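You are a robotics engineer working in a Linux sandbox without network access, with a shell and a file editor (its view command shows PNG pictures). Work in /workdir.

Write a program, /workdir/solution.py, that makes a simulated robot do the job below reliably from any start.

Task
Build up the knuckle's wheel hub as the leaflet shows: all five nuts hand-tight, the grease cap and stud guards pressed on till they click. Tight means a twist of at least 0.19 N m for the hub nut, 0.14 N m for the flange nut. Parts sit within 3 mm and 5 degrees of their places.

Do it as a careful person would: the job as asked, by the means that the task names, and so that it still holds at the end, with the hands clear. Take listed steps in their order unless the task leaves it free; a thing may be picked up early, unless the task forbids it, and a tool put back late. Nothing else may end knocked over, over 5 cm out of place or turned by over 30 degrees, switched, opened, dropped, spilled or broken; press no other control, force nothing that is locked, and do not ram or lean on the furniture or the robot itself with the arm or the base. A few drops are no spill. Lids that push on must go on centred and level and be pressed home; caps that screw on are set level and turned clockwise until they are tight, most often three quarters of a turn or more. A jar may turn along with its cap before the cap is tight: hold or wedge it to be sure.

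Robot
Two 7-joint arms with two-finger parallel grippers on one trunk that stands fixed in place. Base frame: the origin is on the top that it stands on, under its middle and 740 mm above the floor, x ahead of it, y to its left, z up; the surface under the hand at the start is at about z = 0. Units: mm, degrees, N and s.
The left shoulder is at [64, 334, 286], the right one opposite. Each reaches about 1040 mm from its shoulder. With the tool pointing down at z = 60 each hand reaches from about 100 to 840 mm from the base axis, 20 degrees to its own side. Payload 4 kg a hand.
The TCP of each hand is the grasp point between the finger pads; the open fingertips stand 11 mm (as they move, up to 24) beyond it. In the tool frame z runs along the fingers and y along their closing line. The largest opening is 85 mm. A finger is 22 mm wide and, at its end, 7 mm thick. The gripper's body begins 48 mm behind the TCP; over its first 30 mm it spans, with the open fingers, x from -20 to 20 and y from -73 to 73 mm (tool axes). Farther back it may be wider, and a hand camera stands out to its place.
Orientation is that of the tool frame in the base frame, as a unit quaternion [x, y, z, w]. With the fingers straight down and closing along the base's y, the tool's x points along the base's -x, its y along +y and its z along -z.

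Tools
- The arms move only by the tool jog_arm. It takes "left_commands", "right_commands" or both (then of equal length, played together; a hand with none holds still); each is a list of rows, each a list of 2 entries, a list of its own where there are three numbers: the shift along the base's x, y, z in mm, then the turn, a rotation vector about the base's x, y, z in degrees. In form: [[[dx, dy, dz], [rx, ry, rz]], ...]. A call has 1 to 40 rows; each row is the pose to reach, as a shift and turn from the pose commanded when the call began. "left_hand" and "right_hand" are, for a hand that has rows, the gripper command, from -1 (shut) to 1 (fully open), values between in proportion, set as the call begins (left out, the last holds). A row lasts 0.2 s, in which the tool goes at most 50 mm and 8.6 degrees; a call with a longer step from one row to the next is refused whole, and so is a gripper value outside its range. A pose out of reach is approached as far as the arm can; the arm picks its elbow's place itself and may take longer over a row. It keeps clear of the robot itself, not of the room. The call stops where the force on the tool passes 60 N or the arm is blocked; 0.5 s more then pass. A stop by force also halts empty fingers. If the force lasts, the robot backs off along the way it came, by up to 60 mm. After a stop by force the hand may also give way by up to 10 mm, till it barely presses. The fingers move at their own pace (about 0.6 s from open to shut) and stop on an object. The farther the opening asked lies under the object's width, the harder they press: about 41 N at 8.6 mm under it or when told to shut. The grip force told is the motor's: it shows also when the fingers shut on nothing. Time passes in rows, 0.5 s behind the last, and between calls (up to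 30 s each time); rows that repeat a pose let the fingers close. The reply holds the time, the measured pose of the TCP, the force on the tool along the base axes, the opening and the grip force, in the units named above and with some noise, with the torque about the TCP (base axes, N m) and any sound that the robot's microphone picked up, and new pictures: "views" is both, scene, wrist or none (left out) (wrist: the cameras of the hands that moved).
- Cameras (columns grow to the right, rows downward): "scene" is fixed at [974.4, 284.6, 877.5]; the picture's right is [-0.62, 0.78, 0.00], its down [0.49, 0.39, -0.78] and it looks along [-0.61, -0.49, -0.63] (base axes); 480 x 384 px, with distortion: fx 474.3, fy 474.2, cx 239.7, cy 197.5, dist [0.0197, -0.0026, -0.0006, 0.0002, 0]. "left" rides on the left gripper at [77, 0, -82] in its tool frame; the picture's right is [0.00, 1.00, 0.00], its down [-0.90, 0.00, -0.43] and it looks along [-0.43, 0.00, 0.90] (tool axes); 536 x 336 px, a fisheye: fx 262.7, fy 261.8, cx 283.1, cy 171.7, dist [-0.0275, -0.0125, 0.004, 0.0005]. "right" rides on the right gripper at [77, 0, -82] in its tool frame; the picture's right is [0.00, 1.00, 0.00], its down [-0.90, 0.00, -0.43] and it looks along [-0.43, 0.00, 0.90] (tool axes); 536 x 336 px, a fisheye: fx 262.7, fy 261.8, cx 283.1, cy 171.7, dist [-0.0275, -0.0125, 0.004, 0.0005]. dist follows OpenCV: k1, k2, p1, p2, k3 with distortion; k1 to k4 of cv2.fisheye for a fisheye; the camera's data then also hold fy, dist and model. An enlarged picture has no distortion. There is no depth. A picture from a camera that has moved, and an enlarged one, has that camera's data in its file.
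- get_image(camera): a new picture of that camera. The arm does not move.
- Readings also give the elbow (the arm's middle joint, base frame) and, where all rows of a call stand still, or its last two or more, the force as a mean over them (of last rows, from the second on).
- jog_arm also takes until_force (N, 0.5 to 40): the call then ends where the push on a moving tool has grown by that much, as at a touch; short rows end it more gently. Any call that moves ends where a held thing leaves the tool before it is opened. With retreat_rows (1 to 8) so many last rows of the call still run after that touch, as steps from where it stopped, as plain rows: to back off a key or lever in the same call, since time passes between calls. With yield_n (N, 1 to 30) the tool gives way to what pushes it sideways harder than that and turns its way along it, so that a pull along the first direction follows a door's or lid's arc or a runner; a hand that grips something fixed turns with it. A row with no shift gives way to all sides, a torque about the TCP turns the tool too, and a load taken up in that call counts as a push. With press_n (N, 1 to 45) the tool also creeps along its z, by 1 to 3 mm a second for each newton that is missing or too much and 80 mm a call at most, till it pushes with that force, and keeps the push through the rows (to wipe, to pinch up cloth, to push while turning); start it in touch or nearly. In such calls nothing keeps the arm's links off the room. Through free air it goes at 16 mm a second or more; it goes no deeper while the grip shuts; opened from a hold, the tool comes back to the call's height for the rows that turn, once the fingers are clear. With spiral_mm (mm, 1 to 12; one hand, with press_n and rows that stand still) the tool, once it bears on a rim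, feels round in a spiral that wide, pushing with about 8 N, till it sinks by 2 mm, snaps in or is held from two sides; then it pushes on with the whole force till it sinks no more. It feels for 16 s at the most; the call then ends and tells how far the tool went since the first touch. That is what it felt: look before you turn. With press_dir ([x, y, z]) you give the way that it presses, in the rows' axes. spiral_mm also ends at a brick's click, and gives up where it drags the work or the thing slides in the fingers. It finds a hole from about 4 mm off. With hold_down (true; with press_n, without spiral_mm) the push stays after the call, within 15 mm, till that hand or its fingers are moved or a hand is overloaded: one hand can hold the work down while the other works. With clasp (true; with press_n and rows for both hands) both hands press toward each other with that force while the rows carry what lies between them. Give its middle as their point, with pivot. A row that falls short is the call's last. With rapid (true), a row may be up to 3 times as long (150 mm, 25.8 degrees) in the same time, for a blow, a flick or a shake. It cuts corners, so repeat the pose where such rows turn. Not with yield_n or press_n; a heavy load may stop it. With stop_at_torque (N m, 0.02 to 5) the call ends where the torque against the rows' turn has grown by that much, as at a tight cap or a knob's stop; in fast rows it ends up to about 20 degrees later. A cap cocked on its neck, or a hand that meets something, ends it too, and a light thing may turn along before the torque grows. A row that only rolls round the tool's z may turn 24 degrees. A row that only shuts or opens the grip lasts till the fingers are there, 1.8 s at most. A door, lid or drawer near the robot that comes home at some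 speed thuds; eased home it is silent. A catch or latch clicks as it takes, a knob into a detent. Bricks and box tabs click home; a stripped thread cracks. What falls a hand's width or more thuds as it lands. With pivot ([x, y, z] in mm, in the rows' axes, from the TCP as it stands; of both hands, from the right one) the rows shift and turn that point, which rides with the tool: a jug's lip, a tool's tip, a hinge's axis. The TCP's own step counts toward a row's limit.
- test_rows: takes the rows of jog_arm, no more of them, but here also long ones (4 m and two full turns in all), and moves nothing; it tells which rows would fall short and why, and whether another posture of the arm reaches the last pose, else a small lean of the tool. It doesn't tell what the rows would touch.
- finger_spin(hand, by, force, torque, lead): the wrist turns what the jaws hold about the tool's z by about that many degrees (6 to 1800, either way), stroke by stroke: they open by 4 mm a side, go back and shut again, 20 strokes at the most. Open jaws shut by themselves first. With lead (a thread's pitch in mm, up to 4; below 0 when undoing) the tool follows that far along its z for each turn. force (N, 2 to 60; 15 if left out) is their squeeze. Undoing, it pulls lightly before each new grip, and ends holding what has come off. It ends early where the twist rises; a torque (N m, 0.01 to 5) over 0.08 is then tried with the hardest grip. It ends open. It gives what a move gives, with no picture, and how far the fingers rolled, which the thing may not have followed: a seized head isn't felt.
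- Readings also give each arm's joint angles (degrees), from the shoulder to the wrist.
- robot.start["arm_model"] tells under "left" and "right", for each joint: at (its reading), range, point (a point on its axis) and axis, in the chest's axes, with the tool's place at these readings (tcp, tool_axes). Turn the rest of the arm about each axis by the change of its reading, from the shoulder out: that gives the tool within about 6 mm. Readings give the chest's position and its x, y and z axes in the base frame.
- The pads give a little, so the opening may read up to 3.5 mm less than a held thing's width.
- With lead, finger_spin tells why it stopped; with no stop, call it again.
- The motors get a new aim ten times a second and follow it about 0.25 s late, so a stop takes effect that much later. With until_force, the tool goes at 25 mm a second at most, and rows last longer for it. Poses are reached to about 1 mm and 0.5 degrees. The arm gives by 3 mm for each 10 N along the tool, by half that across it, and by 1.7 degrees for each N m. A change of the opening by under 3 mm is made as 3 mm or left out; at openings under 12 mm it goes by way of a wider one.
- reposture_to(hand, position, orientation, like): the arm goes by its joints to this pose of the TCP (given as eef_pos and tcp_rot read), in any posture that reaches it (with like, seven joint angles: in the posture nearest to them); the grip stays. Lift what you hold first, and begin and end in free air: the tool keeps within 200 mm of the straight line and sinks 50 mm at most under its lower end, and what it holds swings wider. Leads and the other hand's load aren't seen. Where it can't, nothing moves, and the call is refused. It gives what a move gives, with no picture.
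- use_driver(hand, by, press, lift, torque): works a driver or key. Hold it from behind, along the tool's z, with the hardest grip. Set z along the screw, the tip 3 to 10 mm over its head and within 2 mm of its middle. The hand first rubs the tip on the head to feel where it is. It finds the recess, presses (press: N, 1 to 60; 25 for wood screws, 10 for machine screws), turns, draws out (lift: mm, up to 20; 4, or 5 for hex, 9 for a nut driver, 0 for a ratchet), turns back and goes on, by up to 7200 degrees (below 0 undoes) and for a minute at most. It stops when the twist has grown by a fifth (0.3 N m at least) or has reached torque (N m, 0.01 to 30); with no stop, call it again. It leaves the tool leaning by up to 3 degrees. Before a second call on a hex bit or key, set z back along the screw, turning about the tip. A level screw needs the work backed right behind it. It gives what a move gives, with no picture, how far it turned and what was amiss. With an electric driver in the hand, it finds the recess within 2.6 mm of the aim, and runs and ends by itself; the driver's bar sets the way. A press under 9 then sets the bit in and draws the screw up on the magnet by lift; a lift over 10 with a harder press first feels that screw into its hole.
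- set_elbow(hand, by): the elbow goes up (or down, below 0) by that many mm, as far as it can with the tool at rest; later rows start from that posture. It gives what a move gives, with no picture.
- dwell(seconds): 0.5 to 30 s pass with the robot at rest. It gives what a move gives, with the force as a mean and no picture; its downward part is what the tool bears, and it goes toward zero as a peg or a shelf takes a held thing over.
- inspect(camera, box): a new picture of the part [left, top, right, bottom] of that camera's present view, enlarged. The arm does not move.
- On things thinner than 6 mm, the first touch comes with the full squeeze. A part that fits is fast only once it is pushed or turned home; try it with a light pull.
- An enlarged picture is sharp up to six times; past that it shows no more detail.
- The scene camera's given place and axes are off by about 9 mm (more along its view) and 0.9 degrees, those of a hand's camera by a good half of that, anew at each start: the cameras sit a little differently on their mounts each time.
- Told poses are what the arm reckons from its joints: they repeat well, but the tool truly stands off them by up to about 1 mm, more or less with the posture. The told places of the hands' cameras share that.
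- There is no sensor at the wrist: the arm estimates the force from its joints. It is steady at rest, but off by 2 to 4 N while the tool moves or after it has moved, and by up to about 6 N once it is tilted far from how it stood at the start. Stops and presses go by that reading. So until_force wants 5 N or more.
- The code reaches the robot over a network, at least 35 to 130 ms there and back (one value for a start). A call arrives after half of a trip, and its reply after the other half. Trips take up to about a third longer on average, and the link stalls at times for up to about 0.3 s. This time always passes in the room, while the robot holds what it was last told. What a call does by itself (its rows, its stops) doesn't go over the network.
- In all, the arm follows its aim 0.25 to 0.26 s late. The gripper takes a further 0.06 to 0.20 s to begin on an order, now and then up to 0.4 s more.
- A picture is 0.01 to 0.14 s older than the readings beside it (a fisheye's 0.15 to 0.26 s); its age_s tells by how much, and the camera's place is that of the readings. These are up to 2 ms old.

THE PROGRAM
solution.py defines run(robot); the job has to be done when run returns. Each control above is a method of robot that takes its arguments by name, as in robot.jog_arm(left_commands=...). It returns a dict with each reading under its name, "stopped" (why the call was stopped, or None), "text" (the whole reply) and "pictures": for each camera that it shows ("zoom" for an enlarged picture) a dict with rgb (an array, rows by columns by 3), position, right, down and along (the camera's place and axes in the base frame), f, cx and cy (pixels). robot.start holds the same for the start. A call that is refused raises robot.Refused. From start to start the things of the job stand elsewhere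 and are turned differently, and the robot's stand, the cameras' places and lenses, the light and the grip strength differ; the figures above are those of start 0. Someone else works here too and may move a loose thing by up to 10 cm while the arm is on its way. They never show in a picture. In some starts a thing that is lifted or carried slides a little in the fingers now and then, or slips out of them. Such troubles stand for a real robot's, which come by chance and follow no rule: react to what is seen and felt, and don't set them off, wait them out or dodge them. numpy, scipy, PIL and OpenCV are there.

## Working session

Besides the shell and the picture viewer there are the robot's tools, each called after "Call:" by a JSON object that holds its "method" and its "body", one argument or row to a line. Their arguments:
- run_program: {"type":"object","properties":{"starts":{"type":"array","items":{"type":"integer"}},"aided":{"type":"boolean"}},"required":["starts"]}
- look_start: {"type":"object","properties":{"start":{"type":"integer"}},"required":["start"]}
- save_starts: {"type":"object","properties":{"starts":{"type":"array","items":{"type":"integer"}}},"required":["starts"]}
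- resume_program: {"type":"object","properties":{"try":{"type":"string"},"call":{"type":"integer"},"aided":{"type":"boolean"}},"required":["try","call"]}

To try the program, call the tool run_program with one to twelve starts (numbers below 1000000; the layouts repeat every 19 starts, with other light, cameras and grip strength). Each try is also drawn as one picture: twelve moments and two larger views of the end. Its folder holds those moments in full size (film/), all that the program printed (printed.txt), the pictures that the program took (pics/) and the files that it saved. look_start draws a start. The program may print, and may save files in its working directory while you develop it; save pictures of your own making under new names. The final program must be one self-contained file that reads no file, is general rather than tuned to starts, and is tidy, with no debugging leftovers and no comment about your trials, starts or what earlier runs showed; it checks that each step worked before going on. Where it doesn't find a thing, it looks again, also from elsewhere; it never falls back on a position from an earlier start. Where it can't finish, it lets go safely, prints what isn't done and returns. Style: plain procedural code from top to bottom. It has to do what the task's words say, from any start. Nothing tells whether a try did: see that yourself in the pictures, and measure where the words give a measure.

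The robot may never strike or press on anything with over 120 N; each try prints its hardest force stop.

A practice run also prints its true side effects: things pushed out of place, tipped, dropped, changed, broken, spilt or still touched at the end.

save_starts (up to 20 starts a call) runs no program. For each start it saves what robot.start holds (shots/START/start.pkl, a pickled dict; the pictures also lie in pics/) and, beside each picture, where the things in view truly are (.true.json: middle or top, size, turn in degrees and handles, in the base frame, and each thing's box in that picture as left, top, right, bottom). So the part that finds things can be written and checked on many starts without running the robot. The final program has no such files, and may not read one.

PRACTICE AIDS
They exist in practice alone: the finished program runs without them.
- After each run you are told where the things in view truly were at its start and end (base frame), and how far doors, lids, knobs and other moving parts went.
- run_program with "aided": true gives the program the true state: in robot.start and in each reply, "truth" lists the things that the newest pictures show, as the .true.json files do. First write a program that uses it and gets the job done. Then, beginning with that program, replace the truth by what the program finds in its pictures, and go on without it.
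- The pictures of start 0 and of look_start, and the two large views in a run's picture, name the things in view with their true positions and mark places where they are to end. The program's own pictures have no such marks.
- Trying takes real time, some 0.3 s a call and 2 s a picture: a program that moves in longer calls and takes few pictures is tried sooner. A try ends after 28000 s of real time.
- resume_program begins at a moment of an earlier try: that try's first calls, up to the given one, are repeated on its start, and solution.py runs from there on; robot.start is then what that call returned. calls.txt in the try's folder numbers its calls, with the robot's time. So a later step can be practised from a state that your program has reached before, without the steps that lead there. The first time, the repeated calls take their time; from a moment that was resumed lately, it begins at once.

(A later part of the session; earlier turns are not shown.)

Call:
{"method": "run_program", "body": {
  "starts": [0,2,9,11,12,6,8,1]
}}

```text
start 0: the program ran to its end; ended at 58 s after 36 calls; force stops 0; side effects: none; picture: runs/013_start0/film.png
truly, at the start (base frame, mm): splash shield middle [198.0, -703.0, 8.0], turned -178.0 degrees; bearing unit middle [407.0, -584.0, 24.0], turned 10.0 degrees; grease seal middle [415.0, -385.0, 4.0], turned -122.0 degrees; wheel hub middle [144.0, -14.0, 38.0], turned 0.0 degrees; hub washer middle [215.0, 85.0, 14.0], turned 90.0 degrees; guide bush middle [215.0, -68.0, 13.0], turned 42.0 degrees; guide bush middle [430.0, -90.0, 15.0], turned 27.0 degrees; speed sensor middle [233.0, -256.0, 29.0], turned 48.0 degrees; flange nut middle [410.0, 57.0, 7.0], turned -166.0 degrees; flange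 nut middle [65.0, 47.0, 7.0], turned -114.0 degrees; flange nut middle [283.0, 83.0, 7.0], turned 135.0 degrees; flange nut middle [229.0, 162.0, 7.0], turned -125.0 degrees; hub nut middle [91.0, -177.0, 7.0], turned 164.0 degrees; grease cap middle [166.0, 154.0, 12.0], turned 96.0 degrees; stud guard middle [406.0, -228.0, 13.0], turned 37.0 degrees; stud guard middle [384.0, -97.0, 13.0], turned -113.0 degrees
truly, at the end (base frame, mm): splash shield middle [198.0, -703.0, 8.0], turned -178.0 degrees; bearing unit middle [407.0, -584.0, 24.0], turned 10.0 degrees; grease seal middle [415.0, -385.0, 4.0], turned -122.0 degrees; wheel hub middle [144.0, -14.0, 38.0], turned 0.0 degrees; hub washer middle [215.0, 85.0, 14.0], turned 90.0 degrees; guide bush middle [215.0, -68.0, 13.0], turned 42.0 degrees; guide bush middle [430.0, -90.0, 15.0], turned 27.0 degrees; speed sensor middle [233.0, -256.0, 29.0], turned 48.0 degrees; flange nut middle [410.0, 57.0, 7.0], turned -166.0 degrees; flange nut middle [65.0, 47.0, 7.0], turned -114.0 degrees; flange nut middle [283.0, 83.0, 7.0], turned 135.0 degrees; flange nut middle [229.0, 162.0, 7.0], turned -125.0 degrees; hub nut middle [91.0, -177.0, 7.0], turned 164.0 degrees; grease cap middle [166.0, 154.0, 12.0], turned 96.0 degrees; stud guard middle [406.0, -228.0, 13.0], turned 37.0 degrees; stud guard middle [384.0, -97.0, 13.0], turned -113.0 degrees
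.5, -0.3, -0.1] T [0.16, -0.13, 0.07] op 85.1 0.0 q [15, -2, -17, 92, -1, 90, -63]  
[ 312.10568132 -300.47711954    0.44373124] 0.6312806179114052
9 jog_arm {} t 25.3 [301.2, -304.1, 345.3] F [0.4, 0.2, 0.2] T [0.02, 0.02, 0.09] op 85.1 0.1 q [39, -12, 26, 108, 5, 82, -14]  
[ 314.86985935 -301.28451843    0.39752185] 0.6640759218672012
11 jog_arm {} t 27.3 [239.3, -422.1, 397.9] F [0.5, 1.7, -0.2] T [-0.15, 0.07, 0.15] op 85.1 0.1 q [34, -24, 35, 104, 14, 96, 0]  
[ 3.14414893e+02 -3.00671234e+02 -1.21261805e-01] 0.6763997507273509
13 jog_arm {} t 30.0 [326.5, -284.9, 354.7] F [-1.7, -0.1, 0.6] T [0.04, -0.42, 0.1] op 85.1 0.0 q [53, 5, 34, 96, 10, 95, 40]  
[ 3.14300220e+02 -2.99393930e+02 -3.90258492e-02] 0.6332983501553365
15 jog_arm {} t 33.4 [330.4, -312.2, 347.5] F [0.8, 2.2, -0.3] T [-0.24, 0.19, 0.08] op 85.1 0.1 q [52, -9, 41, 105, 6, 82, 128]  
[ 3.15875828e+02 -3.00776379e+02  2.66103529e-01] 0.6522391048553485
[[0.0085, -0.9053, -0.4247, 75.3634], [1.0, 0.0084, 0.0021, -2.1905], [0.0016, -0.4247, 0.9053, -87.612], [0.0, 0.0, 0.0, 1.0]] [ 3.14842162e+02 -3.00242601e+02 -2.02470251e-02] -0.027669692731261467
wall 34.297049045562744
17 jog_arm {} t 35.9 [190.1, -270.7, 399.6] F [-0.3, 0.2, 1.3] T [-0.03, -0.11, 0.0] op 85.1 0.0 q [36, -24, 6, 107, 2, 97, 69]  
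19 jog_arm {} t 38.0 [179.8, -89.7, 400.6] F [-0.4, 0.0, 1.2] T [-0.07, -0.04, 0.19] op 85.1 0.0 q [-4, -10, -53, 94, -8, 92, 11]  
21 jog_arm {} t 40.9 [171.2, 129.5, 400.6] F [-0.9, 0.9, -0.2] T [-0.01, -0.04, 0.09] op 85.1 0.1 q [47, 32, -59, 60, 27, 101, -22]  
23 jog_arm {} t 43.9 [408.8, 110.6, 390.0] F [0.3, 1.6, 0.8] T [-0.2, -0.05, -0.02] op 85.1 0.0 q [38, 44, -49, 35, 34, 109, -13]  
25 jog_arm {} t 45.7 [429.4, -60.0, 399.6] F [0.5, 1.5, 1.1] T [-0.06, 0.1, -0.02] op 85.1 0.0 q [8, 28, -53, 64, 22, 98, -18]  
27 jog_arm {} t 47.9 [300.5, -89.8, 359.6] F [-1.7, 1.8, 2.3] T [-0.13, -0.33, 0.09] op 85.1 0.0 q [8, 25, -66, 82, 24, 103, 7]  
29 jog_arm {} t 50.9 [480.2, -300.8, 399.6] F [-0.4, 1.3, 0.3] T [-0.09, -0.09, 0.16] op 85.1 0.2 q [-24, 25, -47, 66, 17, 101, -14]  
31 jog_arm {} t 54.2 [330.6, -560.1, 400.7] F [-0.2, 1.4, 1.7] T [-0.19, 0.03, -0.07] op 85.1 0.0 q [-64, 7, -28, 83, 3, 91, -3]  
33 jog_arm {} t 55.8 [400.0, -639.4, 399.6] F [-1.7, 0.4, 0.8] T [0.02, -0.25, -0.01] op 85.1 0.1 q [-59, 23, -29, 64, 11, 96, -11]  
35 jog_arm {} t 57.8 [189.1, -640.2, 400.3] F [0.5, 0.0, 0.5] T [0.02, 0.04, 0.11] op 85.1 0.3 q [-82, 3, -15, 86, 1, 90, -4]  
wall 60.83700489997864

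start 2: the program crashed; ended at 56 s after 33 calls; force stops 0; side effects: none; picture: runs/013_start2/film.png
truly, at the start (base frame, mm): splash shield middle [217.0, -626.0, 8.0], turned -30.0 degrees; bearing unit middle [310.0, -400.0, 24.0], turned -60.0 degrees; grease seal middle [396.0, -636.0, 4.0], turned -118.0 degrees; wheel hub middle [233.0, -56.0, 38.0], turned 175.0 degrees; hub washer middle [215.0, 185.0, 14.0], turned 90.0 degrees; guide bush middle [471.0, -332.0, 15.0], turned 17.0 degrees; guide bush middle [479.0, -217.0, 15.0], turned 103.0 degrees; speed sensor middle [224.0, 87.0, 8.0], turned -6.0 degrees; flange nut middle [324.0, 204.0, 7.0], turned 96.0 degrees; flange nut middle [147.0, 56.0, 7.0], turned -140.0 degrees; flange nut middle [394.0, -24.0, 7.0], turned 12.0 degrees; flange nut middle [443.0, 19.0, 7.0], turned -72.0 degrees; hub nut middle [48.0, 82.0, 7.0], turned -22.0 degrees; grease cap middle [84.0, -101.0, 12.0], turned 161.0 degrees; stud guard middle [455.0, 103.0, 13.0], turned 42.0 degrees; stud guard middle [431.0, -72.0, 13.0], turned -147.0 degrees
truly, at the end (base frame, mm): splash shield middle [217.0, -626.0, 8.0], turned -30.0 degrees; bearing unit middle [310.0, -400.0, 24.0], turned -60.0 degrees; grease seal middle [396.0, -636.0, 4.0], turned -118.0 degrees; wheel hub middle [233.0, -56.0, 38.0], turned 175.0 degrees; hub washer middle [215.0, 185.0, 14.0], turned 90.0 degrees; guide bush middle [471.0, -332.0, 15.0], turned 17.0 degrees; guide bush middle [479.0, -217.0, 15.0], turned 103.0 degrees; speed sensor middle [224.0, 87.0, 8.0], turned -6.0 degrees; flange nut middle [324.0, 204.0, 7.0], turned 96.0 degrees; flange nut middle [147.0, 56.0, 7.0], turned -140.0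 degrees; flange nut middle [394.0, -24.0, 7.0], turned 12.0 degrees; flange nut middle [443.0, 19.0, 7.0], turned -72.0 degrees; hub nut middle [48.0, 82.0, 7.0], turned -22.0 degrees; grease cap middle [84.0, -101.0, 12.0], turned 161.0 degrees; stud guard middle [455.0, 103.0, 13.0], turned 42.0 degrees; stud guard middle [431.0, -72.0, 13.0], turned -147.0 degrees
.1, 109.4, 390.1] F [-0.4, 2.8, 1.0] T [-0.51, 0.12, -0.02] op 85.2 0.1 q [-112, -47, -107, 36, -51, 115, 23]  
25 jog_arm {} t 47.0 [428.9, -59.7, 400.9] F [-1.1, 2.8, 1.0] T [-0.48, 0.05, -0.08] op 85.2 0.1 q [-108, -37, -96, 63, -39, 108, 32]  
27 jog_arm {} t 49.3 [299.9, -89.5, 358.7] F [-1.4, 0.1, 0.0] T [0.1, -0.11, 0.06] op 85.2 0.0 q [-83, -30, -100, 82, -16, 100, 62]  
29 jog_arm {} t 52.3 [480.8, -299.9, 400.0] F [-0.6, 0.7, -0.7] T [0.01, 0.0, -0.07] op 85.2 0.1 q [-138, -37, -93, 65, -36, 112, 37]  
31 jog_arm {} t 55.0 [329.4, -559.8, 400.4] F [0.2, 0.2, 1.6] T [-0.03, 0.24, 0.0] op 85.2 0.0 q [-163, -29, -81, 82, -29, 101, 38]  
33 jog_arm {} t 56.2 [365.6, -598.4, 400.9] F [0.6, 0.3, -0.7] T [-0.28, 0.25, -0.03] op 85.2 0.0 q [-175, -31, -92, 74, -32, 103, 33]  
clock: 56.2
left_eef_pos: [220.5, 539.8, 399.6]
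left_tcp_rot: [0.887, 0.462, 0.0, 0.002]
left_force: [0.5, 0.5, -1.3]
left_torque: [-0.1, 0.0, -0.19]
left_opening: 85.2
left_gripper_force: 0.1
left_joint angles: [-50.4, -6.8, 2.3, 95.8, 0.1, 91.1, -2.3]
left_elbow: [24.0, 295.1, 704.1]
right_eef_pos: [365.6, -598.4, 400.9]
right_tcp_rot: [0.932, -0.362, 0.001, 0.005]
right_force: [0.6, 0.3, -0.7]
right_torque: [-0.28, 0.25, -0.03]
right_opening: 85.2
right_gripper_force: 0.0
right_joint angles: [-175.4, -31.3, -91.8, 73.5, -32.0, 102.7, 32.9]
right_elbow: [282.0, -300.1, 641.9]
right hand out of reach, approached as far as the arm can: row 3 (row 3: joint 1 at its end (1 is at the shoulder); short by 19.0 mm and 1.0 degrees)
right joints allow a turn about the tool's z of: [210.0, -140.0]
chest position: [-0.1, 0.1, 286.0]
chest axes: [[1.0, 0.0, 0.0], [0.0, 1.0, 0.0], [0.0, 0.0, 1.0]]
Traceback (most recent call last):
  File "solution.py", line 628, in run
    travel(h,frame([x,y,z],facing_down(yaw,lean)),400); look_(box=[173,0,393,210],tag='S')
    ~~~~~~^^^^^^^^^^^^^^^^^^^^^^^^^^^^^^^^^^^^^^^^^^^^
  File "solution.py", line 575, in travel
    return follow(h,line(a,up)+arc(h,up,over)+line(over,T),width)
  File "solution.py", line 595, in follow
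    print(r['text']); pickle.dump(LOG,open('log.pkl','wb')); raise RuntimeError('did not arrive')
                                                             ^^^^^^^^^^^^^^^^^^^^^^^^^^^^^^^^^^^^
RuntimeError: did not arrive

start 9: the program ran to its end; ended at 58 s after 36 calls; force stops 0; side effects: none; picture: runs/013_start9/film.png
truly, at the start (base frame, mm): splash shield middle [159.0, -603.0, 8.0], turned -69.0 degrees; bearing unit middle [438.0, -487.0, 24.0], turned 114.0 degrees; grease seal middle [407.0, -620.0, 4.0], turned -104.0 degrees; wheel hub middle [226.0, -140.0, 36.0], turned 22.0 degrees; hub washer middle [215.0, 85.0, 14.0], turned 90.0 degrees; guide bush middle [475.0, -77.0, 15.0], turned 52.0 degrees; guide bush middle [57.0, -239.0, 15.0], turned -178.0 degrees; speed sensor middle [173.0, -221.0, 29.0], turned -165.0 degrees; flange nut middle [403.0, 5.0, 7.0], turned 91.0 degrees; flange nut middle [25.0, -141.0, 7.0], turned 39.0 degrees; flange nut middle [414.0, -274.0, 7.0], turned -102.0 degrees; flange nut middle [425.0, -53.0, 7.0], turned 155.0 degrees; hub nut middle [302.0, 193.0, 7.0], turned -173.0 degrees; grease cap middle [307.0, 90.0, 12.0], turned -56.0 degrees; stud guard middle [388.0, 127.0, 13.0], turned 44.0 degrees; stud guard middle [431.0, -233.0, 13.0], turned -82.0 degrees
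truly, at the end (base frame, mm): splash shield middle [159.0, -603.0, 8.0], turned -69.0 degrees; bearing unit middle [438.0, -487.0, 24.0], turned 114.0 degrees; grease seal middle [407.0, -620.0, 4.0], turned -104.0 degrees; wheel hub middle [226.0, -140.0, 36.0], turned 22.0 degrees; hub washer middle [215.0, 85.0, 14.0], turned 90.0 degrees; guide bush middle [475.0, -77.0, 15.0], turned 52.0 degrees; guide bush middle [57.0, -239.0, 15.0], turned -178.0 degrees; speed sensor middle [173.0, -221.0, 29.0], turned -165.0 degrees; flange nut middle [403.0, 5.0, 7.0], turned 91.0 degrees; flange nut middle [25.0, -141.0, 7.0], turned 39.0 degrees; flange nut middle [414.0, -274.0, 7.0], turned -102.0 degrees; flange nut middle [425.0, -53.0, 7.0], turned 155.0 degrees; hub nut middle [302.0, 193.0, 7.0], turned -173.0 degrees; grease cap middle [307.0, 90.0, 12.0], turned -56.0 degrees; stud guard middle [388.0, 127.0, 13.0], turned 44.0 degrees; stud guard middle [431.0, -233.0, 13.0], turned -82.0 degrees
.16, -0.11, -0.08] op 85.3 0.2 q [15, -3, -18, 90, -1, 92, -62]  
[ 313.85501371 -300.54322978    0.51164942] 0.6659987499281579
9 jog_arm {} t 26.5 [297.6, -306.8, 358.2] F [-1.1, 2.1, -0.2] T [-0.3, 0.0, -0.15] op 85.3 0.1 q [40, -13, 26, 107, 6, 84, -15]  
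[ 3.14571200e+02 -3.01542378e+02  2.71910544e-02] 0.6376781087682771
11 jog_arm {} t 28.4 [235.7, -424.4, 411.3] F [0.1, 0.8, -1.2] T [-0.11, 0.08, -0.13] op 85.3 0.1 q [35, -24, 35, 101, 14, 99, 0]  
[ 3.14692719e+02 -3.00709231e+02 -8.80661232e-02] 0.7076423992469532
13 jog_arm {} t 31.2 [326.5, -288.6, 369.1] F [-1.3, -0.4, -1.5] T [0.01, -0.13, -0.18] op 85.3 0.1 q [55, 5, 36, 94, 11, 97, 41]  
[ 316.03614289 -300.3586665     0.34977612] 0.6618645461318885
15 jog_arm {} t 34.6 [332.5, -316.6, 359.9] F [-1.6, 1.2, -0.1] T [-0.16, -0.14, -0.15] op 85.3 0.1 q [54, -9, 43, 103, 6, 84, 129]  
[ 3.15624323e+02 -3.00763645e+02 -7.78988733e-02] 0.7172549059342188
[[0.0013, -0.9024, -0.4309, 78.127], [1.0, 0.0042, -0.0058, -2.6563], [0.007, -0.4309, 0.9024, -80.9115], [0.0, 0.0, 0.0, 1.0]] [ 3.14939670e+02 -3.00215704e+02 -4.87459098e-02] 0.008032872651481233
wall 39.63902306556702
17 jog_arm {} t 37.0 [190.0, -270.1, 400.2] F [1.1, -1.2, 0.2] T [0.31, 0.23, -0.13] op 85.3 0.1 q [35, -24, 5, 107, 2, 97, 70]  
19 jog_arm {} t 39.1 [179.6, -89.7, 400.3] F [0.2, -1.6, -1.8] T [0.25, 0.03, -0.16] op 85.3 0.0 q [-3, -10, -53, 94, -8, 92, 10]  
21 jog_arm {} t 41.5 [169.3, 129.9, 399.5] F [-0.4, -0.8, -0.3] T [0.21, -0.08, -0.19] op 85.3 0.1 q [48, 32, -58, 60, 27, 101, -22]  
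23 jog_arm {} t 43.9 [411.0, 110.0, 390.6] F [-0.4, -0.3, -0.1] T [0.06, -0.09, -0.15] op 85.3 0.0 q [38, 43, -48, 36, 33, 109, -13]  
25 jog_arm {} t 45.7 [429.6, -60.1, 400.0] F [0.6, 0.1, 0.0] T [-0.05, 0.16, -0.08] op 85.3 0.0 q [7, 28, -54, 64, 23, 98, -19]  
27 jog_arm {} t 47.9 [300.2, -90.9, 359.8] F [-0.8, -1.1, 1.2] T [0.21, -0.11, 0.02] op 85.3 0.0 q [9, 25, -66, 82, 24, 102, 7]  
29 jog_arm {} t 51.0 [480.1, -299.5, 399.8] F [-2.9, 0.6, -0.8] T [-0.06, -0.38, -0.06] op 85.3 0.1 q [-23, 24, -46, 66, 16, 101, -14]  
31 jog_arm {} t 53.7 [329.8, -559.2, 399.9] F [-1.2, 0.7, 0.0] T [-0.04, -0.19, -0.13] op 85.3 0.0 q [-66, 7, -29, 83, 3, 91, -3]  
33 jog_arm {} t 55.4 [400.5, -640.4, 399.8] F [-2.3, -0.5, 0.6] T [0.09, -0.31, -0.16] op 85.3 0.1 q [-59, 23, -29, 63, 11, 96, -11]  
35 jog_arm {} t 57.5 [189.3, -639.4, 400.4] F [0.8, -0.8, -0.1] T [0.13, 0.22, -0.14] op 85.3 0.0 q [-82, 3, -16, 86, 1, 91, -3]  
wall 66.67224955558777

start 11: the program ran to its end; ended at 60 s after 36 calls; force stops 0; side effects: none; picture: runs/013_start11/film.png
truly, at the start (base frame, mm): splash shield middle [178.0, -582.0, 8.0], turned -83.0 degrees; bearing unit middle [375.0, -564.0, 24.0], turned -172.0 degrees; grease seal middle [416.0, -712.0, 4.0], turned -168.0 degrees; wheel hub middle [273.0, -127.0, 36.0], turned 49.0 degrees; hub washer middle [215.0, 85.0, 14.0], turned 90.0 degrees; guide bush middle [475.0, -37.0, 15.0], turned 87.0 degrees; guide bush middle [384.0, 8.0, 15.0], turned -15.0 degrees; speed sensor middle [267.0, -20.0, 8.0], turned 153.0 degrees; flange nut middle [105.0, -89.0, 7.0], turned 52.0 degrees; flange nut middle [365.0, 242.0, 7.0], turned 62.0 degrees; flange nut middle [288.0, 152.0, 7.0], turned -128.0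 degrees; flange nut middle [286.0, 41.0, 7.0], turned 126.0 degrees; hub nut middle [195.0, 170.0, 7.0], turned -158.0 degrees; grease cap middle [412.0, 77.0, 12.0], turned -25.0 degrees; stud guard middle [459.0, -166.0, 13.0], turned -147.0 degrees; stud guard middle [421.0, -257.0, 13.0], turned -73.0 degrees
truly, at the end (base frame, mm): splash shield middle [178.0, -582.0, 8.0], turned -83.0 degrees; bearing unit middle [375.0, -564.0, 24.0], turned -172.0 degrees; grease seal middle [416.0, -712.0, 4.0], turned -168.0 degrees; wheel hub middle [273.0, -127.0, 36.0], turned 49.0 degrees; hub washer middle [215.0, 85.0, 14.0], turned 90.0 degrees; guide bush middle [475.0, -37.0, 15.0], turned 87.0 degrees; guide bush middle [384.0, 8.0, 15.0], turned -15.0 degrees; speed sensor middle [267.0, -20.0, 8.0], turned 153.0 degrees; flange nut middle [105.0, -89.0, 7.0], turned 52.0 degrees; flange nut middle [365.0, 242.0, 7.0], turned 62.0 degrees; flange nut middle [288.0, 152.0, 7.0], turned -128.0 degrees; flange nut middle [286.0, 41.0, 7.0], turned 126.0 degrees; hub nut middle [195.0, 170.0, 7.0], turned -158.0 degrees; grease cap middle [412.0, 77.0, 12.0], turned -25.0 degrees; stud guard middle [459.0, -166.0, 13.0], turned -147.0 degrees; stud guard middle [421.0, -257.0, 13.0], turned -73.0 degrees
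-1.5] T [0.26, -0.03, -0.03] op 85.1 0.1 q [18, -2, -16, 90, -1, 92, -64]  
[ 3.14991202e+02 -2.99687448e+02  2.38719753e-01] 0.6836685537550647
9 jog_arm {} t 26.6 [297.6, -301.5, 355.3] F [1.1, -0.9, -0.8] T [0.21, 0.42, 0.02] op 85.1 0.0 q [39, -12, 26, 107, 5, 84, -15]  
[ 314.16654387 -301.03292318    0.46307711] 0.6410412479188169
11 jog_arm {} t 28.6 [236.3, -419.2, 408.0] F [0.0, 0.1, -2.2] T [0.02, 0.04, 0.03] op 85.1 0.0 q [35, -24, 34, 102, 14, 98, -1]  
[ 314.44403795 -302.10177903   -0.55022445] 0.674223585426314
13 jog_arm {} t 31.4 [324.7, -283.8, 366.5] F [0.4, 0.4, -1.8] T [-0.17, 0.02, -0.05] op 85.1 0.1 q [54, 5, 34, 95, 10, 97, 40]  
[ 314.7726596  -301.30645488    0.32047502] 0.6591034807243807
15 jog_arm {} t 34.7 [332.2, -314.3, 357.3] F [-0.6, 0.7, -0.9] T [-0.09, -0.04, 0.09] op 85.1 0.0 q [53, -9, 42, 103, 6, 84, 128]  
[ 3.15992889e+02 -3.01722290e+02  7.67288051e-02] 0.7323613522014043
[[-0.0087, -0.9017, -0.4323, 78.8995], [0.9999, -0.0106, 0.002, -0.9082], [-0.0064, -0.4323, 0.9017, -82.1529], [0.0, 0.0, 0.0, 1.0]] [ 3.15023388e+02 -3.00748529e+02 -2.07914917e-02] -0.15797296973310165
wall 39.683114767074585
17 jog_arm {} t 37.1 [189.9, -270.4, 400.1] F [-0.3, 0.1, -0.6] T [0.14, -0.04, -0.02] op 85.1 0.1 q [37, -24, 6, 107, 3, 97, 68]  
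19 jog_arm {} t 39.2 [180.2, -89.4, 400.2] F [-1.6, -1.5, -0.5] T [0.26, -0.18, -0.07] op 85.1 0.0 q [0, -9, -50, 94, -7, 92, 10]  
21 jog_arm {} t 42.1 [171.1, 129.2, 400.7] F [0.3, -0.1, -1.0] T [-0.14, 0.04, -0.05] op 85.1 0.2 q [48, 31, -57, 60, 26, 101, -21]  
23 jog_arm {} t 45.0 [408.9, 111.2, 388.6] F [-0.4, -1.8, -1.0] T [0.22, 0.09, 0.1] op 85.1 0.1 q [38, 43, -47, 36, 32, 108, -13]  
25 jog_arm {} t 46.8 [429.5, -59.9, 400.8] F [-0.7, -0.2, -0.8] T [0.01, 0.06, 0.02] op 85.1 0.0 q [9, 27, -50, 63, 20, 98, -17]  
27 jog_arm {} t 49.0 [300.5, -90.6, 359.2] F [-0.9, 1.1, 0.5] T [-0.16, -0.07, 0.11] op 85.1 0.0 q [10, 23, -61, 82, 22, 102, 9]  
29 jog_arm {} t 52.0 [479.7, -300.6, 400.6] F [-2.1, 0.9, -2.0] T [-0.22, -0.03, 0.03] op 85.1 0.1 q [-21, 23, -42, 66, 14, 100, -12]  
31 jog_arm {} t 55.4 [331.4, -559.3, 399.7] F [-0.4, 0.1, 0.4] T [-0.04, 0.15, 0.05] op 85.1 0.1 q [-59, 7, -21, 83, 2, 91, -2]  
33 jog_arm {} t 57.8 [398.7, -639.9, 400.8] F [0.1, -1.0, -2.1] T [0.08, -0.01, -0.1] op 85.1 0.0 q [-56, 22, -22, 64, 9, 96, -9]  
35 jog_arm {} t 59.8 [189.7, -640.6, 400.0] F [-0.8, 0.0, -0.2] T [-0.09, -0.08, -0.1] op 85.1 0.1 q [-77, 3, -9, 86, 0, 90, -3]  
wall 67.96013307571411

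start 12: the program ran to its end; ended at 64 s after 36 calls; force stops 0; side effects: none; picture: runs/013_start12/film.png
truly, at the start (base frame, mm): splash shield middle [225.0, -552.0, 8.0], turned 124.0 degrees; bearing unit middle [432.0, -491.0, 24.0], turned 41.0 degrees; grease seal middle [444.0, -682.0, 4.0], turned 132.0 degrees; wheel hub middle [219.0, 34.0, 34.0], turned 108.0 degrees; hub washer middle [215.0, 85.0, 14.0], turned 90.0 degrees; guide bush middle [354.0, -136.0, 15.0], turned 124.0 degrees; guide bush middle [144.0, 149.0, 15.0], turned -73.0 degrees; speed sensor middle [205.0, -283.0, 29.0], turned -10.0 degrees; flange nut middle [154.0, -112.0, 7.0], turned -106.0 degrees; flange nut middle [346.0, 178.0, 7.0], turned 4.0 degrees; flange nut middle [431.0, -366.0, 7.0], turned 138.0 degrees; flange nut middle [468.0, -273.0, 7.0], turned -92.0 degrees; hub nut middle [399.0, 77.0, 7.0], turned 106.0 degrees; grease cap middle [480.0, -108.0, 12.0], turned -148.0 degrees; stud guard middle [455.0, -196.0, 13.0], turned 44.0 degrees; stud guard middle [394.0, -185.0, 13.0], turned 124.0 degrees
truly, at the end (base frame, mm): splash shield middle [225.0, -552.0, 8.0], turned 124.0 degrees; bearing unit middle [432.0, -491.0, 24.0], turned 41.0 degrees; grease seal middle [444.0, -682.0, 4.0], turned 132.0 degrees; wheel hub middle [219.0, 34.0, 34.0], turned 108.0 degrees; hub washer middle [215.0, 85.0, 14.0], turned 90.0 degrees; guide bush middle [354.0, -136.0, 15.0], turned 124.0 degrees; guide bush middle [144.0, 149.0, 15.0], turned -73.0 degrees; speed sensor middle [205.0, -283.0, 29.0], turned -10.0 degrees; flange nut middle [154.0, -112.0, 7.0], turned -106.0 degrees; flange nut middle [346.0, 178.0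, 7.0], turned 4.0 degrees; flange nut middle [431.0, -366.0, 7.0], turned 138.0 degrees; flange nut middle [468.0, -273.0, 7.0], turned -92.0 degrees; hub nut middle [399.0, 77.0, 7.0], turned 106.0 degrees; grease cap middle [480.0, -108.0, 12.0], turned -148.0 degrees; stud guard middle [455.0, -196.0, 13.0], turned 44.0 degrees; stud guard middle [394.0, -185.0, 13.0], turned 124.0 degrees
] F [1.9, -0.2, 0.3] T [0.0, 0.18, 0.17] op 85.2 0.0 q [21, -2, -13, 90, 0, 92, -64]  
[ 314.59001696 -299.20299138    0.37292175] 0.5945645787388096
9 jog_arm {} t 27.8 [299.3, -301.1, 355.9] F [-0.1, -0.2, 0.8] T [0.02, -0.02, 0.04] op 85.2 0.1 q [39, -12, 26, 107, 5, 84, -14]  
[ 315.73338223 -299.82505772    0.73742222] 0.6149385124853834
11 jog_arm {} t 29.9 [235.9, -418.2, 409.0] F [0.0, -0.6, -0.5] T [0.1, 0.02, 0.0] op 85.2 0.0 q [34, -24, 34, 102, 13, 98, -1]  
[ 3.14243352e+02 -3.00162908e+02  1.36415502e-02] 0.612620042275828
13 jog_arm {} t 32.8 [326.1, -281.4, 367.0] F [1.3, -0.8, 0.3] T [0.1, 0.22, 0.07] op 85.2 0.0 q [53, 5, 33, 94, 10, 97, 40]  
[ 3.15515650e+02 -2.99593902e+02  1.72264519e-01] 0.5893779577289604
15 jog_arm {} t 36.2 [331.6, -311.7, 358.2] F [1.2, 1.0, 0.0] T [-0.05, 0.16, 0.1] op 85.2 0.0 q [52, -9, 41, 103, 6, 84, 128]  
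[ 3.15177331e+02 -3.00181736e+02  4.39138207e-02] 0.6361974997716738
[[0.0024, -0.9034, -0.4288, 77.8298], [1.0, -0.0008, 0.0072, -1.4876], [-0.0068, -0.4288, 0.9034, -81.7268], [0.0, 0.0, 0.0, 1.0]] [ 3.15124016e+02 -2.99869303e+02 -5.25295518e-02] -0.03350939935835198
wall 37.15151119232178
17 jog_arm {} t 38.5 [189.7, -270.0, 400.3] F [0.3, 0.6, 0.1] T [-0.24, -0.02, 0.0] op 85.2 0.1 q [26, -24, 1, 107, 1, 97, 74]  
19 jog_arm {} t 40.8 [180.0, -89.7, 399.7] F [0.0, -0.8, -0.5] T [0.05, -0.01, 0.04] op 85.2 0.1 q [-16, -14, -59, 94, -12, 93, 18]  
21 jog_arm {} t 44.2 [170.8, 129.2, 400.9] F [-0.1, -0.1, 0.9] T [0.0, -0.02, 0.0] op 85.2 0.0 q [47, 33, -62, 60, 30, 102, -23]  
23 jog_arm {} t 47.3 [409.3, 110.2, 390.2] F [0.9, -0.9, 0.3] T [0.13, 0.09, 0.04] op 85.2 0.0 q [37, 44, -52, 36, 36, 110, -14]  
25 jog_arm {} t 49.3 [429.7, -59.9, 399.2] F [-0.3, -0.3, 0.3] T [0.03, -0.11, 0.04] op 85.2 0.0 q [6, 29, -58, 64, 24, 99, -20]  
27 jog_arm {} t 51.7 [299.7, -90.2, 359.8] F [-0.2, 0.9, 0.3] T [-0.19, -0.07, 0.07] op 85.2 0.2 q [8, 26, -69, 82, 26, 103, 5]  
29 jog_arm {} t 54.9 [480.5, -299.7, 400.6] F [-0.9, -0.7, -1.3] T [0.06, -0.13, 0.07] op 85.2 0.1 q [-25, 25, -50, 66, 18, 102, -15]  
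31 jog_arm {} t 58.3 [330.4, -560.7, 399.2] F [-0.7, -1.0, 0.4] T [0.14, -0.12, 0.03] op 85.2 0.1 q [-70, 8, -34, 83, 4, 91, -4]  
33 jog_arm {} t 60.8 [399.3, -639.7, 401.3] F [0.7, 0.2, 0.5] T [-0.16, 0.04, 0.17] op 85.2 0.1 q [-63, 24, -35, 63, 13, 97, -13]  
35 jog_arm {} t 63.7 [191.0, -640.5, 399.3] F [1.1, -0.2, 0.3] T [-0.09, 0.08, 0.07] op 85.2 0.0 q [-88, 4, -22, 86, 2, 90, -4]  
wall 66.90843892097473

start 6: the program ran to its end; ended at 61 s after 36 calls; force stops 0; side effects: none; picture: runs/013_start6/film.png
truly, at the start (base frame, mm): splash shield middle [217.0, -703.0, 8.0], turned -74.0 degrees; bearing unit middle [419.0, -533.0, 24.0], turned 117.0 degrees; grease seal middle [466.0, -699.0, 4.0], turned 128.0 degrees; wheel hub middle [215.0, -65.0, 42.0], turned 90.0 degrees; hub washer middle [215.0, 85.0, 14.0], turned 90.0 degrees; guide bush middle [91.0, -11.0, 15.0], turned -142.0 degrees; guide bush middle [423.0, -285.0, 15.0], turned -59.0 degrees; speed sensor middle [130.0, -127.0, 19.0], turned 178.0 degrees; flange nut middle [181.0, -163.0, 7.0], turned 113.0 degrees; flange nut middle [354.0, 169.0, 7.0], turned 26.0 degrees; flange nut middle [434.0, -231.0, 7.0], turned -117.0 degrees; flange nut middle [496.0, -240.0, 7.0], turned -155.0 degrees; hub nut middle [414.0, 116.0, 7.0], turned -122.0 degrees; grease cap middle [408.0, -44.0, 12.0], turned 21.0 degrees; stud guard middle [442.0, -368.0, 13.0], turned 137.0 degrees; stud guard middle [459.0, -164.0, 13.0], turned -102.0 degrees
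truly, at the end (base frame, mm): splash shield middle [217.0, -703.0, 8.0], turned -74.0 degrees; bearing unit middle [419.0, -533.0, 24.0], turned 117.0 degrees; grease seal middle [466.0, -699.0, 4.0], turned 128.0 degrees; wheel hub middle [215.0, -65.0, 42.0], turned 90.0 degrees; hub washer middle [215.0, 85.0, 14.0], turned 90.0 degrees; guide bush middle [91.0, -11.0, 15.0], turned -142.0 degrees; guide bush middle [423.0, -285.0, 15.0], turned -59.0 degrees; speed sensor middle [130.0, -127.0, 19.0], turned 178.0 degrees; flange nut middle [181.0, -163.0, 7.0], turned 113.0 degrees; flange nut middle [354.0, 169.0, 7.0], turned 26.0 degrees; flange nut middle [434.0, -231.0, 7.0], turned -117.0 degrees; flange nut middle [496.0, -240.0, 7.0], turned -155.0 degrees; hub nut middle [414.0, 116.0, 7.0], turned -122.0 degrees; grease cap middle [408.0, -44.0, 12.0], turned 21.0 degrees; stud guard middle [442.0, -368.0, 13.0], turned 137.0 degrees; stud guard middle [459.0, -164.0, 13.0], turned -102.0 degrees
.4, -0.1] T [0.0, -0.04, -0.1] op 85.2 0.0 q [22, -2, -14, 92, -1, 90, -66]  
[ 3.15251811e+02 -2.99967996e+02  1.78355337e-01] 0.6510272984929486
9 jog_arm {} t 27.2 [287.8, -295.2, 345.1] F [1.2, -0.1, 1.3] T [-0.19, 0.19, 0.02] op 85.2 0.0 q [38, -13, 23, 110, 5, 82, -16]  
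[ 314.35876281 -300.41597653    0.35358979] 0.6404233960343781
11 jog_arm {} t 29.3 [226.1, -411.9, 399.0] F [1.7, -0.7, -0.4] T [0.12, 0.37, 0.01] op 85.2 0.1 q [34, -26, 31, 105, 13, 97, -3]  
[ 3.14564196e+02 -3.00346383e+02 -1.36013849e-01] 0.6628447308729287
13 jog_arm {} t 32.3 [314.5, -283.9, 358.9] F [1.2, 0.2, -1.5] T [-0.29, -0.02, -0.17] op 85.2 0.1 q [53, 3, 31, 97, 11, 96, 38]  
[ 3.15308238e+02 -2.99853868e+02  1.33182985e-01] 0.6434809739032848
15 jog_arm {} t 35.9 [329.7, -315.9, 347.8] F [2.6, 0.3, 1.9] T [-0.25, 0.58, -0.04] op 85.2 0.1 q [53, -10, 42, 105, 7, 82, 128]  
[ 3.14407329e+02 -3.00399411e+02  7.98218498e-02] 0.651521981321523
[[-0.0069, -0.9004, -0.4349, 84.2165], [0.9999, -0.0097, 0.0044, 1.3966], [-0.0082, -0.4349, 0.9005, -87.1544], [0.0, 0.0, 0.0, 1.0]] [ 3.14904947e+02 -2.99960345e+02 -5.20632289e-02] 0.026325194213685076
wall 36.94307279586792
17 jog_arm {} t 38.5 [190.3, -269.9, 399.6] F [2.2, -0.4, 1.1] T [-0.02, 0.37, -0.08] op 85.2 0.0 q [37, -24, 6, 107, 2, 97, 69]  
19 jog_arm {} t 40.9 [179.9, -90.2, 400.1] F [1.3, -0.6, -0.2] T [-0.16, 0.31, 0.03] op 85.2 0.1 q [0, -9, -51, 94, -7, 92, 9]  
21 jog_arm {} t 43.4 [170.2, 130.6, 399.7] F [3.0, -1.6, 0.1] T [0.2, 0.23, -0.07] op 85.2 0.0 q [48, 31, -57, 60, 26, 101, -21]  
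23 jog_arm {} t 45.9 [410.1, 108.8, 389.8] F [2.9, -0.6, 0.0] T [-0.02, 0.55, 0.05] op 85.2 0.2 q [38, 43, -45, 36, 30, 108, -12]  
25 jog_arm {} t 48.0 [429.6, -59.7, 399.9] F [1.8, 1.5, 0.7] T [-0.17, 0.3, -0.05] op 85.2 0.1 q [8, 27, -50, 64, 21, 98, -18]  
27 jog_arm {} t 50.5 [299.8, -90.1, 360.3] F [1.3, 0.8, 1.3] T [-0.2, 0.22, 0.05] op 85.2 0.1 q [11, 23, -62, 82, 23, 102, 8]  
29 jog_arm {} t 53.6 [481.4, -299.9, 400.5] F [1.6, 1.4, -0.5] T [-0.32, 0.42, -0.07] op 85.2 0.1 q [-21, 23, -42, 66, 14, 101, -12]  
31 jog_arm {} t 56.5 [328.8, -559.8, 400.1] F [-0.3, 1.6, 0.0] T [-0.2, 0.12, -0.07] op 85.2 0.0 q [-59, 6, -21, 83, 2, 91, -2]  
33 jog_arm {} t 58.3 [400.5, -640.0, 399.4] F [-0.4, 0.5, 0.9] T [-0.18, -0.14, 0.08] op 85.2 0.1 q [-56, 22, -23, 63, 8, 96, -9]  
35 jog_arm {} t 60.6 [189.5, -639.6, 400.4] F [0.9, 0.9, 1.3] T [-0.31, 0.13, -0.17] op 85.2 0.1 q [-77, 3, -10, 86, 1, 90, -3]  
wall 64.86114025115967

start 8: the program ran to its end; ended at 60 s after 36 calls; force stops 0; side effects: none; picture: runs/013_start8/film.png
truly, at the start (base frame, mm): splash shield middle [173.0, -528.0, 8.0], turned 146.0 degrees; bearing unit middle [433.0, -414.0, 24.0], turned -72.0 degrees; grease seal middle [447.0, -559.0, 4.0], turned -64.0 degrees; wheel hub middle [263.0, -30.0, 38.0], turned -52.0 degrees; hub washer middle [215.0, 135.0, 14.0], turned 90.0 degrees; guide bush middle [293.0, 166.0, 15.0], turned -140.0 degrees; guide bush middle [381.0, 142.0, 15.0], turned -5.0 degrees; speed sensor middle [183.0, -275.0, 29.0], turned -55.0 degrees; flange nut middle [391.0, 42.0, 7.0], turned 24.0 degrees; flange nut middle [469.0, -208.0, 7.0], turned -61.0 degrees; flange nut middle [459.0, -138.0, 7.0], turned -115.0 degrees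; flange nut middle [470.0, 134.0, 7.0], turned -114.0 degrees; hub nut middle [97.0, 236.0, 7.0], turned 171.0 degrees; grease cap middle [381.0, 254.0, 12.0], turned -72.0 degrees; stud guard middle [56.0, -101.0, 13.0], turned -89.0 degrees; stud guard middle [450.0, 10.0, 13.0], turned -96.0 degrees
truly, at the end (base frame, mm): splash shield middle [173.0, -528.0, 8.0], turned 146.0 degrees; bearing unit middle [433.0, -414.0, 24.0], turned -72.0 degrees; grease seal middle [447.0, -559.0, 4.0], turned -64.0 degrees; wheel hub middle [263.0, -30.0, 38.0], turned -52.0 degrees; hub washer middle [215.0, 135.0, 14.0], turned 90.0 degrees; guide bush middle [293.0, 166.0, 15.0], turned -140.0 degrees; guide bush middle [381.0, 142.0, 15.0], turned -5.0 degrees; speed sensor middle [183.0, -275.0, 29.0], turned -55.0 degrees; flange nut middle [391.0, 42.0, 7.0], turned 24.0 degrees; flange nut middle [469.0, -208.0, 7.0], turned -61.0 degrees; flange nut middle [459.0, -138.0, 7.0], turned -115.0 degrees; flange nut middle [470.0, 134.0, 7.0], turned -114.0 degrees; hub nut middle [97.0, 236.0, 7.0], turned 171.0 degrees; grease cap middle [381.0, 254.0, 12.0], turned -72.0 degrees; stud guard middle [56.0, -101.0, 13.0], turned -89.0 degrees; stud guard middle [450.0, 10.0, 13.0], turned -96.0 degrees
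, 0.1] T [0.34, -0.05, 0.0] op 85.1 0.1 q [24, 3, -20, 86, 1, 92, -74]  
[ 3.14806222e+02 -2.48410005e+02  2.52546291e-01] 0.6677945606512654
9 jog_arm {} t 27.8 [293.4, -246.3, 352.4] F [0.0, -0.4, -0.1] T [0.21, -0.15, 0.1] op 85.1 0.0 q [31, -9, 10, 106, 1, 83, -22]  
[ 315.08322497 -249.69804035    0.4518448 ] 0.6394057651110807
11 jog_arm {} t 29.9 [230.8, -363.5, 405.3] F [-0.2, 0.0, 0.1] T [0.19, 0.0, -0.07] op 85.1 0.1 q [25, -22, 20, 104, 7, 97, -6]  
[ 3.15072258e+02 -2.49300087e+02  2.06940436e-01] 0.6959984464275237
13 jog_arm {} t 32.7 [318.9, -233.2, 365.0] F [-0.3, -0.4, -1.7] T [0.07, -0.01, -0.19] op 85.1 0.1 q [42, 7, 13, 92, 9, 99, 31]  
[ 3.15018776e+02 -2.49645160e+02  3.09225211e-01] 0.6686478050824644
15 jog_arm {} t 36.2 [330.4, -266.1, 354.2] F [-0.5, 1.6, 0.8] T [-0.07, -0.1, 0.03] op 85.1 0.0 q [32, -5, 17, 102, 2, 83, 125]  
[ 3.15941288e+02 -2.49346287e+02  3.18046619e-02] 0.6939051230562951
[[-0.0012, -0.9007, -0.4345, 81.4911], [1.0, 0.0008, -0.0044, 2.031], [0.0043, -0.4345, 0.9006, -83.3138], [0.0, 0.0, 0.0, 1.0]] [ 3.15111224e+02 -2.49368294e+02 -1.25841871e-02] 0.11204400801624004
wall 37.405224084854126
17 jog_arm {} t 38.5 [189.6, -269.7, 400.0] F [0.8, -0.6, -0.3] T [0.27, -0.03, -0.03] op 85.1 0.1 q [26, -24, 1, 107, 0, 97, 75]  
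19 jog_arm {} t 40.8 [180.5, -90.2, 400.6] F [-1.3, -0.6, 0.1] T [0.11, -0.39, 0.02] op 85.1 0.1 q [-17, -14, -59, 94, -12, 94, 18]  
21 jog_arm {} t 43.7 [169.1, 129.7, 399.3] F [0.5, 0.5, 0.1] T [0.1, -0.06, -0.06] op 85.1 0.0 q [46, 34, -64, 60, 31, 102, -24]  
23 jog_arm {} t 46.0 [411.4, 109.5, 390.9] F [0.9, -0.3, 0.6] T [0.16, 0.02, -0.01] op 85.1 0.0 q [37, 44, -53, 36, 37, 110, -15]  
25 jog_arm {} t 47.9 [429.3, -59.7, 400.1] F [0.0, 0.9, 1.1] T [-0.05, -0.17, -0.03] op 85.1 0.0 q [4, 30, -61, 64, 26, 99, -22]  
27 jog_arm {} t 50.2 [299.9, -89.6, 359.5] F [0.1, -1.0, 1.1] T [0.39, -0.08, 0.12] op 85.1 0.0 q [7, 28, -72, 82, 27, 104, 3]  
29 jog_arm {} t 53.3 [480.1, -300.2, 400.0] F [-0.9, 0.9, -0.8] T [0.12, -0.13, 0.06] op 85.1 0.1 q [-26, 26, -53, 66, 19, 102, -16]  
31 jog_arm {} t 56.0 [330.0, -559.6, 400.2] F [0.7, 0.7, 0.0] T [-0.03, 0.09, -0.02] op 85.1 0.1 q [-76, 8, -41, 83, 5, 91, -5]  
33 jog_arm {} t 57.8 [400.7, -640.5, 399.8] F [-0.7, 1.2, 1.0] T [-0.12, -0.27, -0.09] op 85.1 0.1 q [-64, 25, -38, 63, 15, 97, -14]  
35 jog_arm {} t 59.9 [189.3, -640.0, 399.9] F [0.8, -0.8, -0.9] T [0.15, -0.04, 0.03] op 85.1 0.0 q [-94, 4, -28, 86, 2, 91, -5]  
wall 65.02045202255249

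start 1: the program ran to its end; ended at 61 s after 36 calls; force stops 0; side effects: none; picture: runs/013_start1/film.png
truly, at the start (base frame, mm): splash shield middle [242.0, -581.0, 8.0], turned -2.0 degrees; bearing unit middle [405.0, -465.0, 24.0], turned -82.0 degrees; grease seal middle [410.0, -659.0, 4.0], turned 4.0 degrees; wheel hub middle [409.0, -74.0, 38.0], turned 98.0 degrees; hub washer middle [215.0, 85.0, 14.0], turned 90.0 degrees; guide bush middle [485.0, -288.0, 15.0], turned -124.0 degrees; guide bush middle [80.0, -175.0, 15.0], turned 135.0 degrees; speed sensor middle [195.0, 176.0, 19.0], turned 60.0 degrees; flange nut middle [158.0, -145.0, 7.0], turned 40.0 degrees; flange nut middle [244.0, 10.0, 7.0], turned -170.0 degrees; flange nut middle [294.0, -160.0, 7.0], turned -123.0 degrees; flange nut middle [450.0, 162.0, 7.0], turned -13.0 degrees; hub nut middle [314.0, 173.0, 7.0], turned -91.0 degrees; grease cap middle [420.0, -288.0, 12.0], turned -62.0 degrees; stud guard middle [281.0, -61.0, 13.0], turned 10.0 degrees; stud guard middle [373.0, 92.0, 13.0], turned 174.0 degrees
truly, at the end (base frame, mm): splash shield middle [242.0, -581.0, 8.0], turned -2.0 degrees; bearing unit middle [405.0, -465.0, 24.0], turned -82.0 degrees; grease seal middle [410.0, -659.0, 4.0], turned 4.0 degrees; wheel hub middle [409.0, -74.0, 38.0], turned 98.0 degrees; hub washer middle [215.0, 85.0, 14.0], turned 90.0 degrees; guide bush middle [485.0, -288.0, 15.0], turned -124.0 degrees; guide bush middle [80.0, -175.0, 15.0], turned 135.0 degrees; speed sensor middle [195.0, 176.0, 19.0], turned 60.0 degrees; flange nut middle [158.0, -145.0, 7.0], turned 40.0 degrees; flange nut middle [244.0, 10.0, 7.0], turned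 -170.0 degrees; flange nut middle [294.0, -160.0, 7.0], turned -123.0 degrees; flange nut middle [450.0, 162.0, 7.0], turned -13.0 degrees; hub nut middle [314.0, 173.0, 7.0], turned -91.0 degrees; grease cap middle [420.0, -288.0, 12.0], turned -62.0 degrees; stud guard middle [281.0, -61.0, 13.0], turned 10.0 degrees; stud guard middle [373.0, 92.0, 13.0], turned 174.0 degrees
7] F [0.4, -0.2, -0.5] T [0.1, -0.01, 0.02] op 85.1 0.0 q [18, 0, -16, 90, 0, 90, -64]  
[ 312.60637441 -301.00585513    0.71933319] 0.6931821291577898
9 jog_arm {} t 27.5 [309.4, -295.3, 344.3] F [-0.9, 0.5, 0.4] T [0.0, 0.03, -0.01] op 85.1 0.1 q [32, -9, 20, 107, 3, 81, -12]  
[ 314.04605285 -300.52357524    0.44906043] 0.6553678945565928
11 jog_arm {} t 29.6 [245.9, -412.1, 397.8] F [-0.7, 0.6, 0.4] T [0.04, 0.09, 0.07] op 85.1 0.0 q [27, -21, 31, 103, 11, 95, 3]  
[ 3.14156548e+02 -2.99512465e+02  7.51571628e-02] 0.7185876464526565
13 jog_arm {} t 32.5 [329.9, -275.0, 354.2] F [-0.4, 0.0, 0.5] T [0.19, -0.05, 0.05] op 85.1 0.1 q [45, 6, 24, 95, 10, 95, 38]  
[ 3.14309650e+02 -2.99395969e+02 -6.08244735e-02] 0.6735756914169083
15 jog_arm {} t 36.0 [332.3, -308.0, 347.1] F [-1.4, 0.3, -0.8] T [-0.04, 0.1, 0.02] op 85.1 0.1 q [40, -7, 32, 104, 4, 82, 131]  
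[ 3.14484210e+02 -2.99724402e+02 -1.99014560e-01] 0.7099141399041664
[[0.0076, -0.8997, -0.4365, 73.4179], [0.9999, 0.0039, 0.0095, 1.5243], [-0.0068, -0.4365, 0.8997, -87.4037], [0.0, 0.0, 0.0, 1.0]] [ 3.14278086e+02 -3.00247322e+02 -4.71157445e-02] -0.1587266252360336
wall 40.69094634056091
17 jog_arm {} t 38.7 [189.9, -270.6, 399.5] F [0.6, 0.1, 0.6] T [0.14, 0.27, 0.11] op 85.1 0.0 q [29, -24, 2, 107, 1, 97, 73]  
19 jog_arm {} t 41.1 [179.8, -89.3, 400.5] F [0.5, -0.6, 0.4] T [0.09, 0.12, -0.01] op 85.1 0.0 q [-6, -11, -54, 94, -9, 92, 12]  
21 jog_arm {} t 43.7 [169.7, 129.8, 399.6] F [-0.2, -0.2, -0.9] T [0.06, 0.07, 0.03] op 85.1 0.0 q [48, 32, -60, 60, 28, 101, -22]  
23 jog_arm {} t 46.0 [410.4, 109.2, 390.7] F [-0.7, 0.3, 0.6] T [0.07, 0.06, 0.13] op 85.1 0.0 q [37, 44, -52, 36, 36, 110, -14]  
25 jog_arm {} t 48.0 [429.5, -59.3, 399.0] F [0.0, -0.2, 0.1] T [0.11, 0.23, 0.06] op 85.1 0.1 q [6, 29, -56, 63, 23, 99, -20]  
27 jog_arm {} t 50.5 [299.7, -90.0, 360.0] F [-1.2, -0.9, 0.7] T [0.28, -0.06, 0.16] op 85.1 0.1 q [8, 25, -67, 82, 25, 103, 6]  
29 jog_arm {} t 53.7 [480.4, -300.3, 400.7] F [-0.9, -0.7, -0.8] T [0.03, -0.01, 0.02] op 85.1 0.0 q [-24, 25, -49, 66, 17, 101, -15]  
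31 jog_arm {} t 56.6 [330.0, -559.6, 399.8] F [0.2, 0.3, 0.0] T [0.09, 0.26, -0.01] op 85.1 0.1 q [-68, 7, -32, 83, 4, 91, -4]  
33 jog_arm {} t 58.4 [400.1, -640.0, 399.9] F [-0.8, -0.2, -0.8] T [0.14, 0.11, -0.06] op 85.1 0.0 q [-61, 24, -32, 63, 12, 96, -12]  
35 jog_arm {} t 60.5 [189.6, -639.6, 400.1] F [0.5, -1.1, 0.3] T [0.39, 0.18, 0.03] op 85.1 0.0 q [-85, 4, -19, 86, 1, 90, -4]  
wall 69.83138132095337
```

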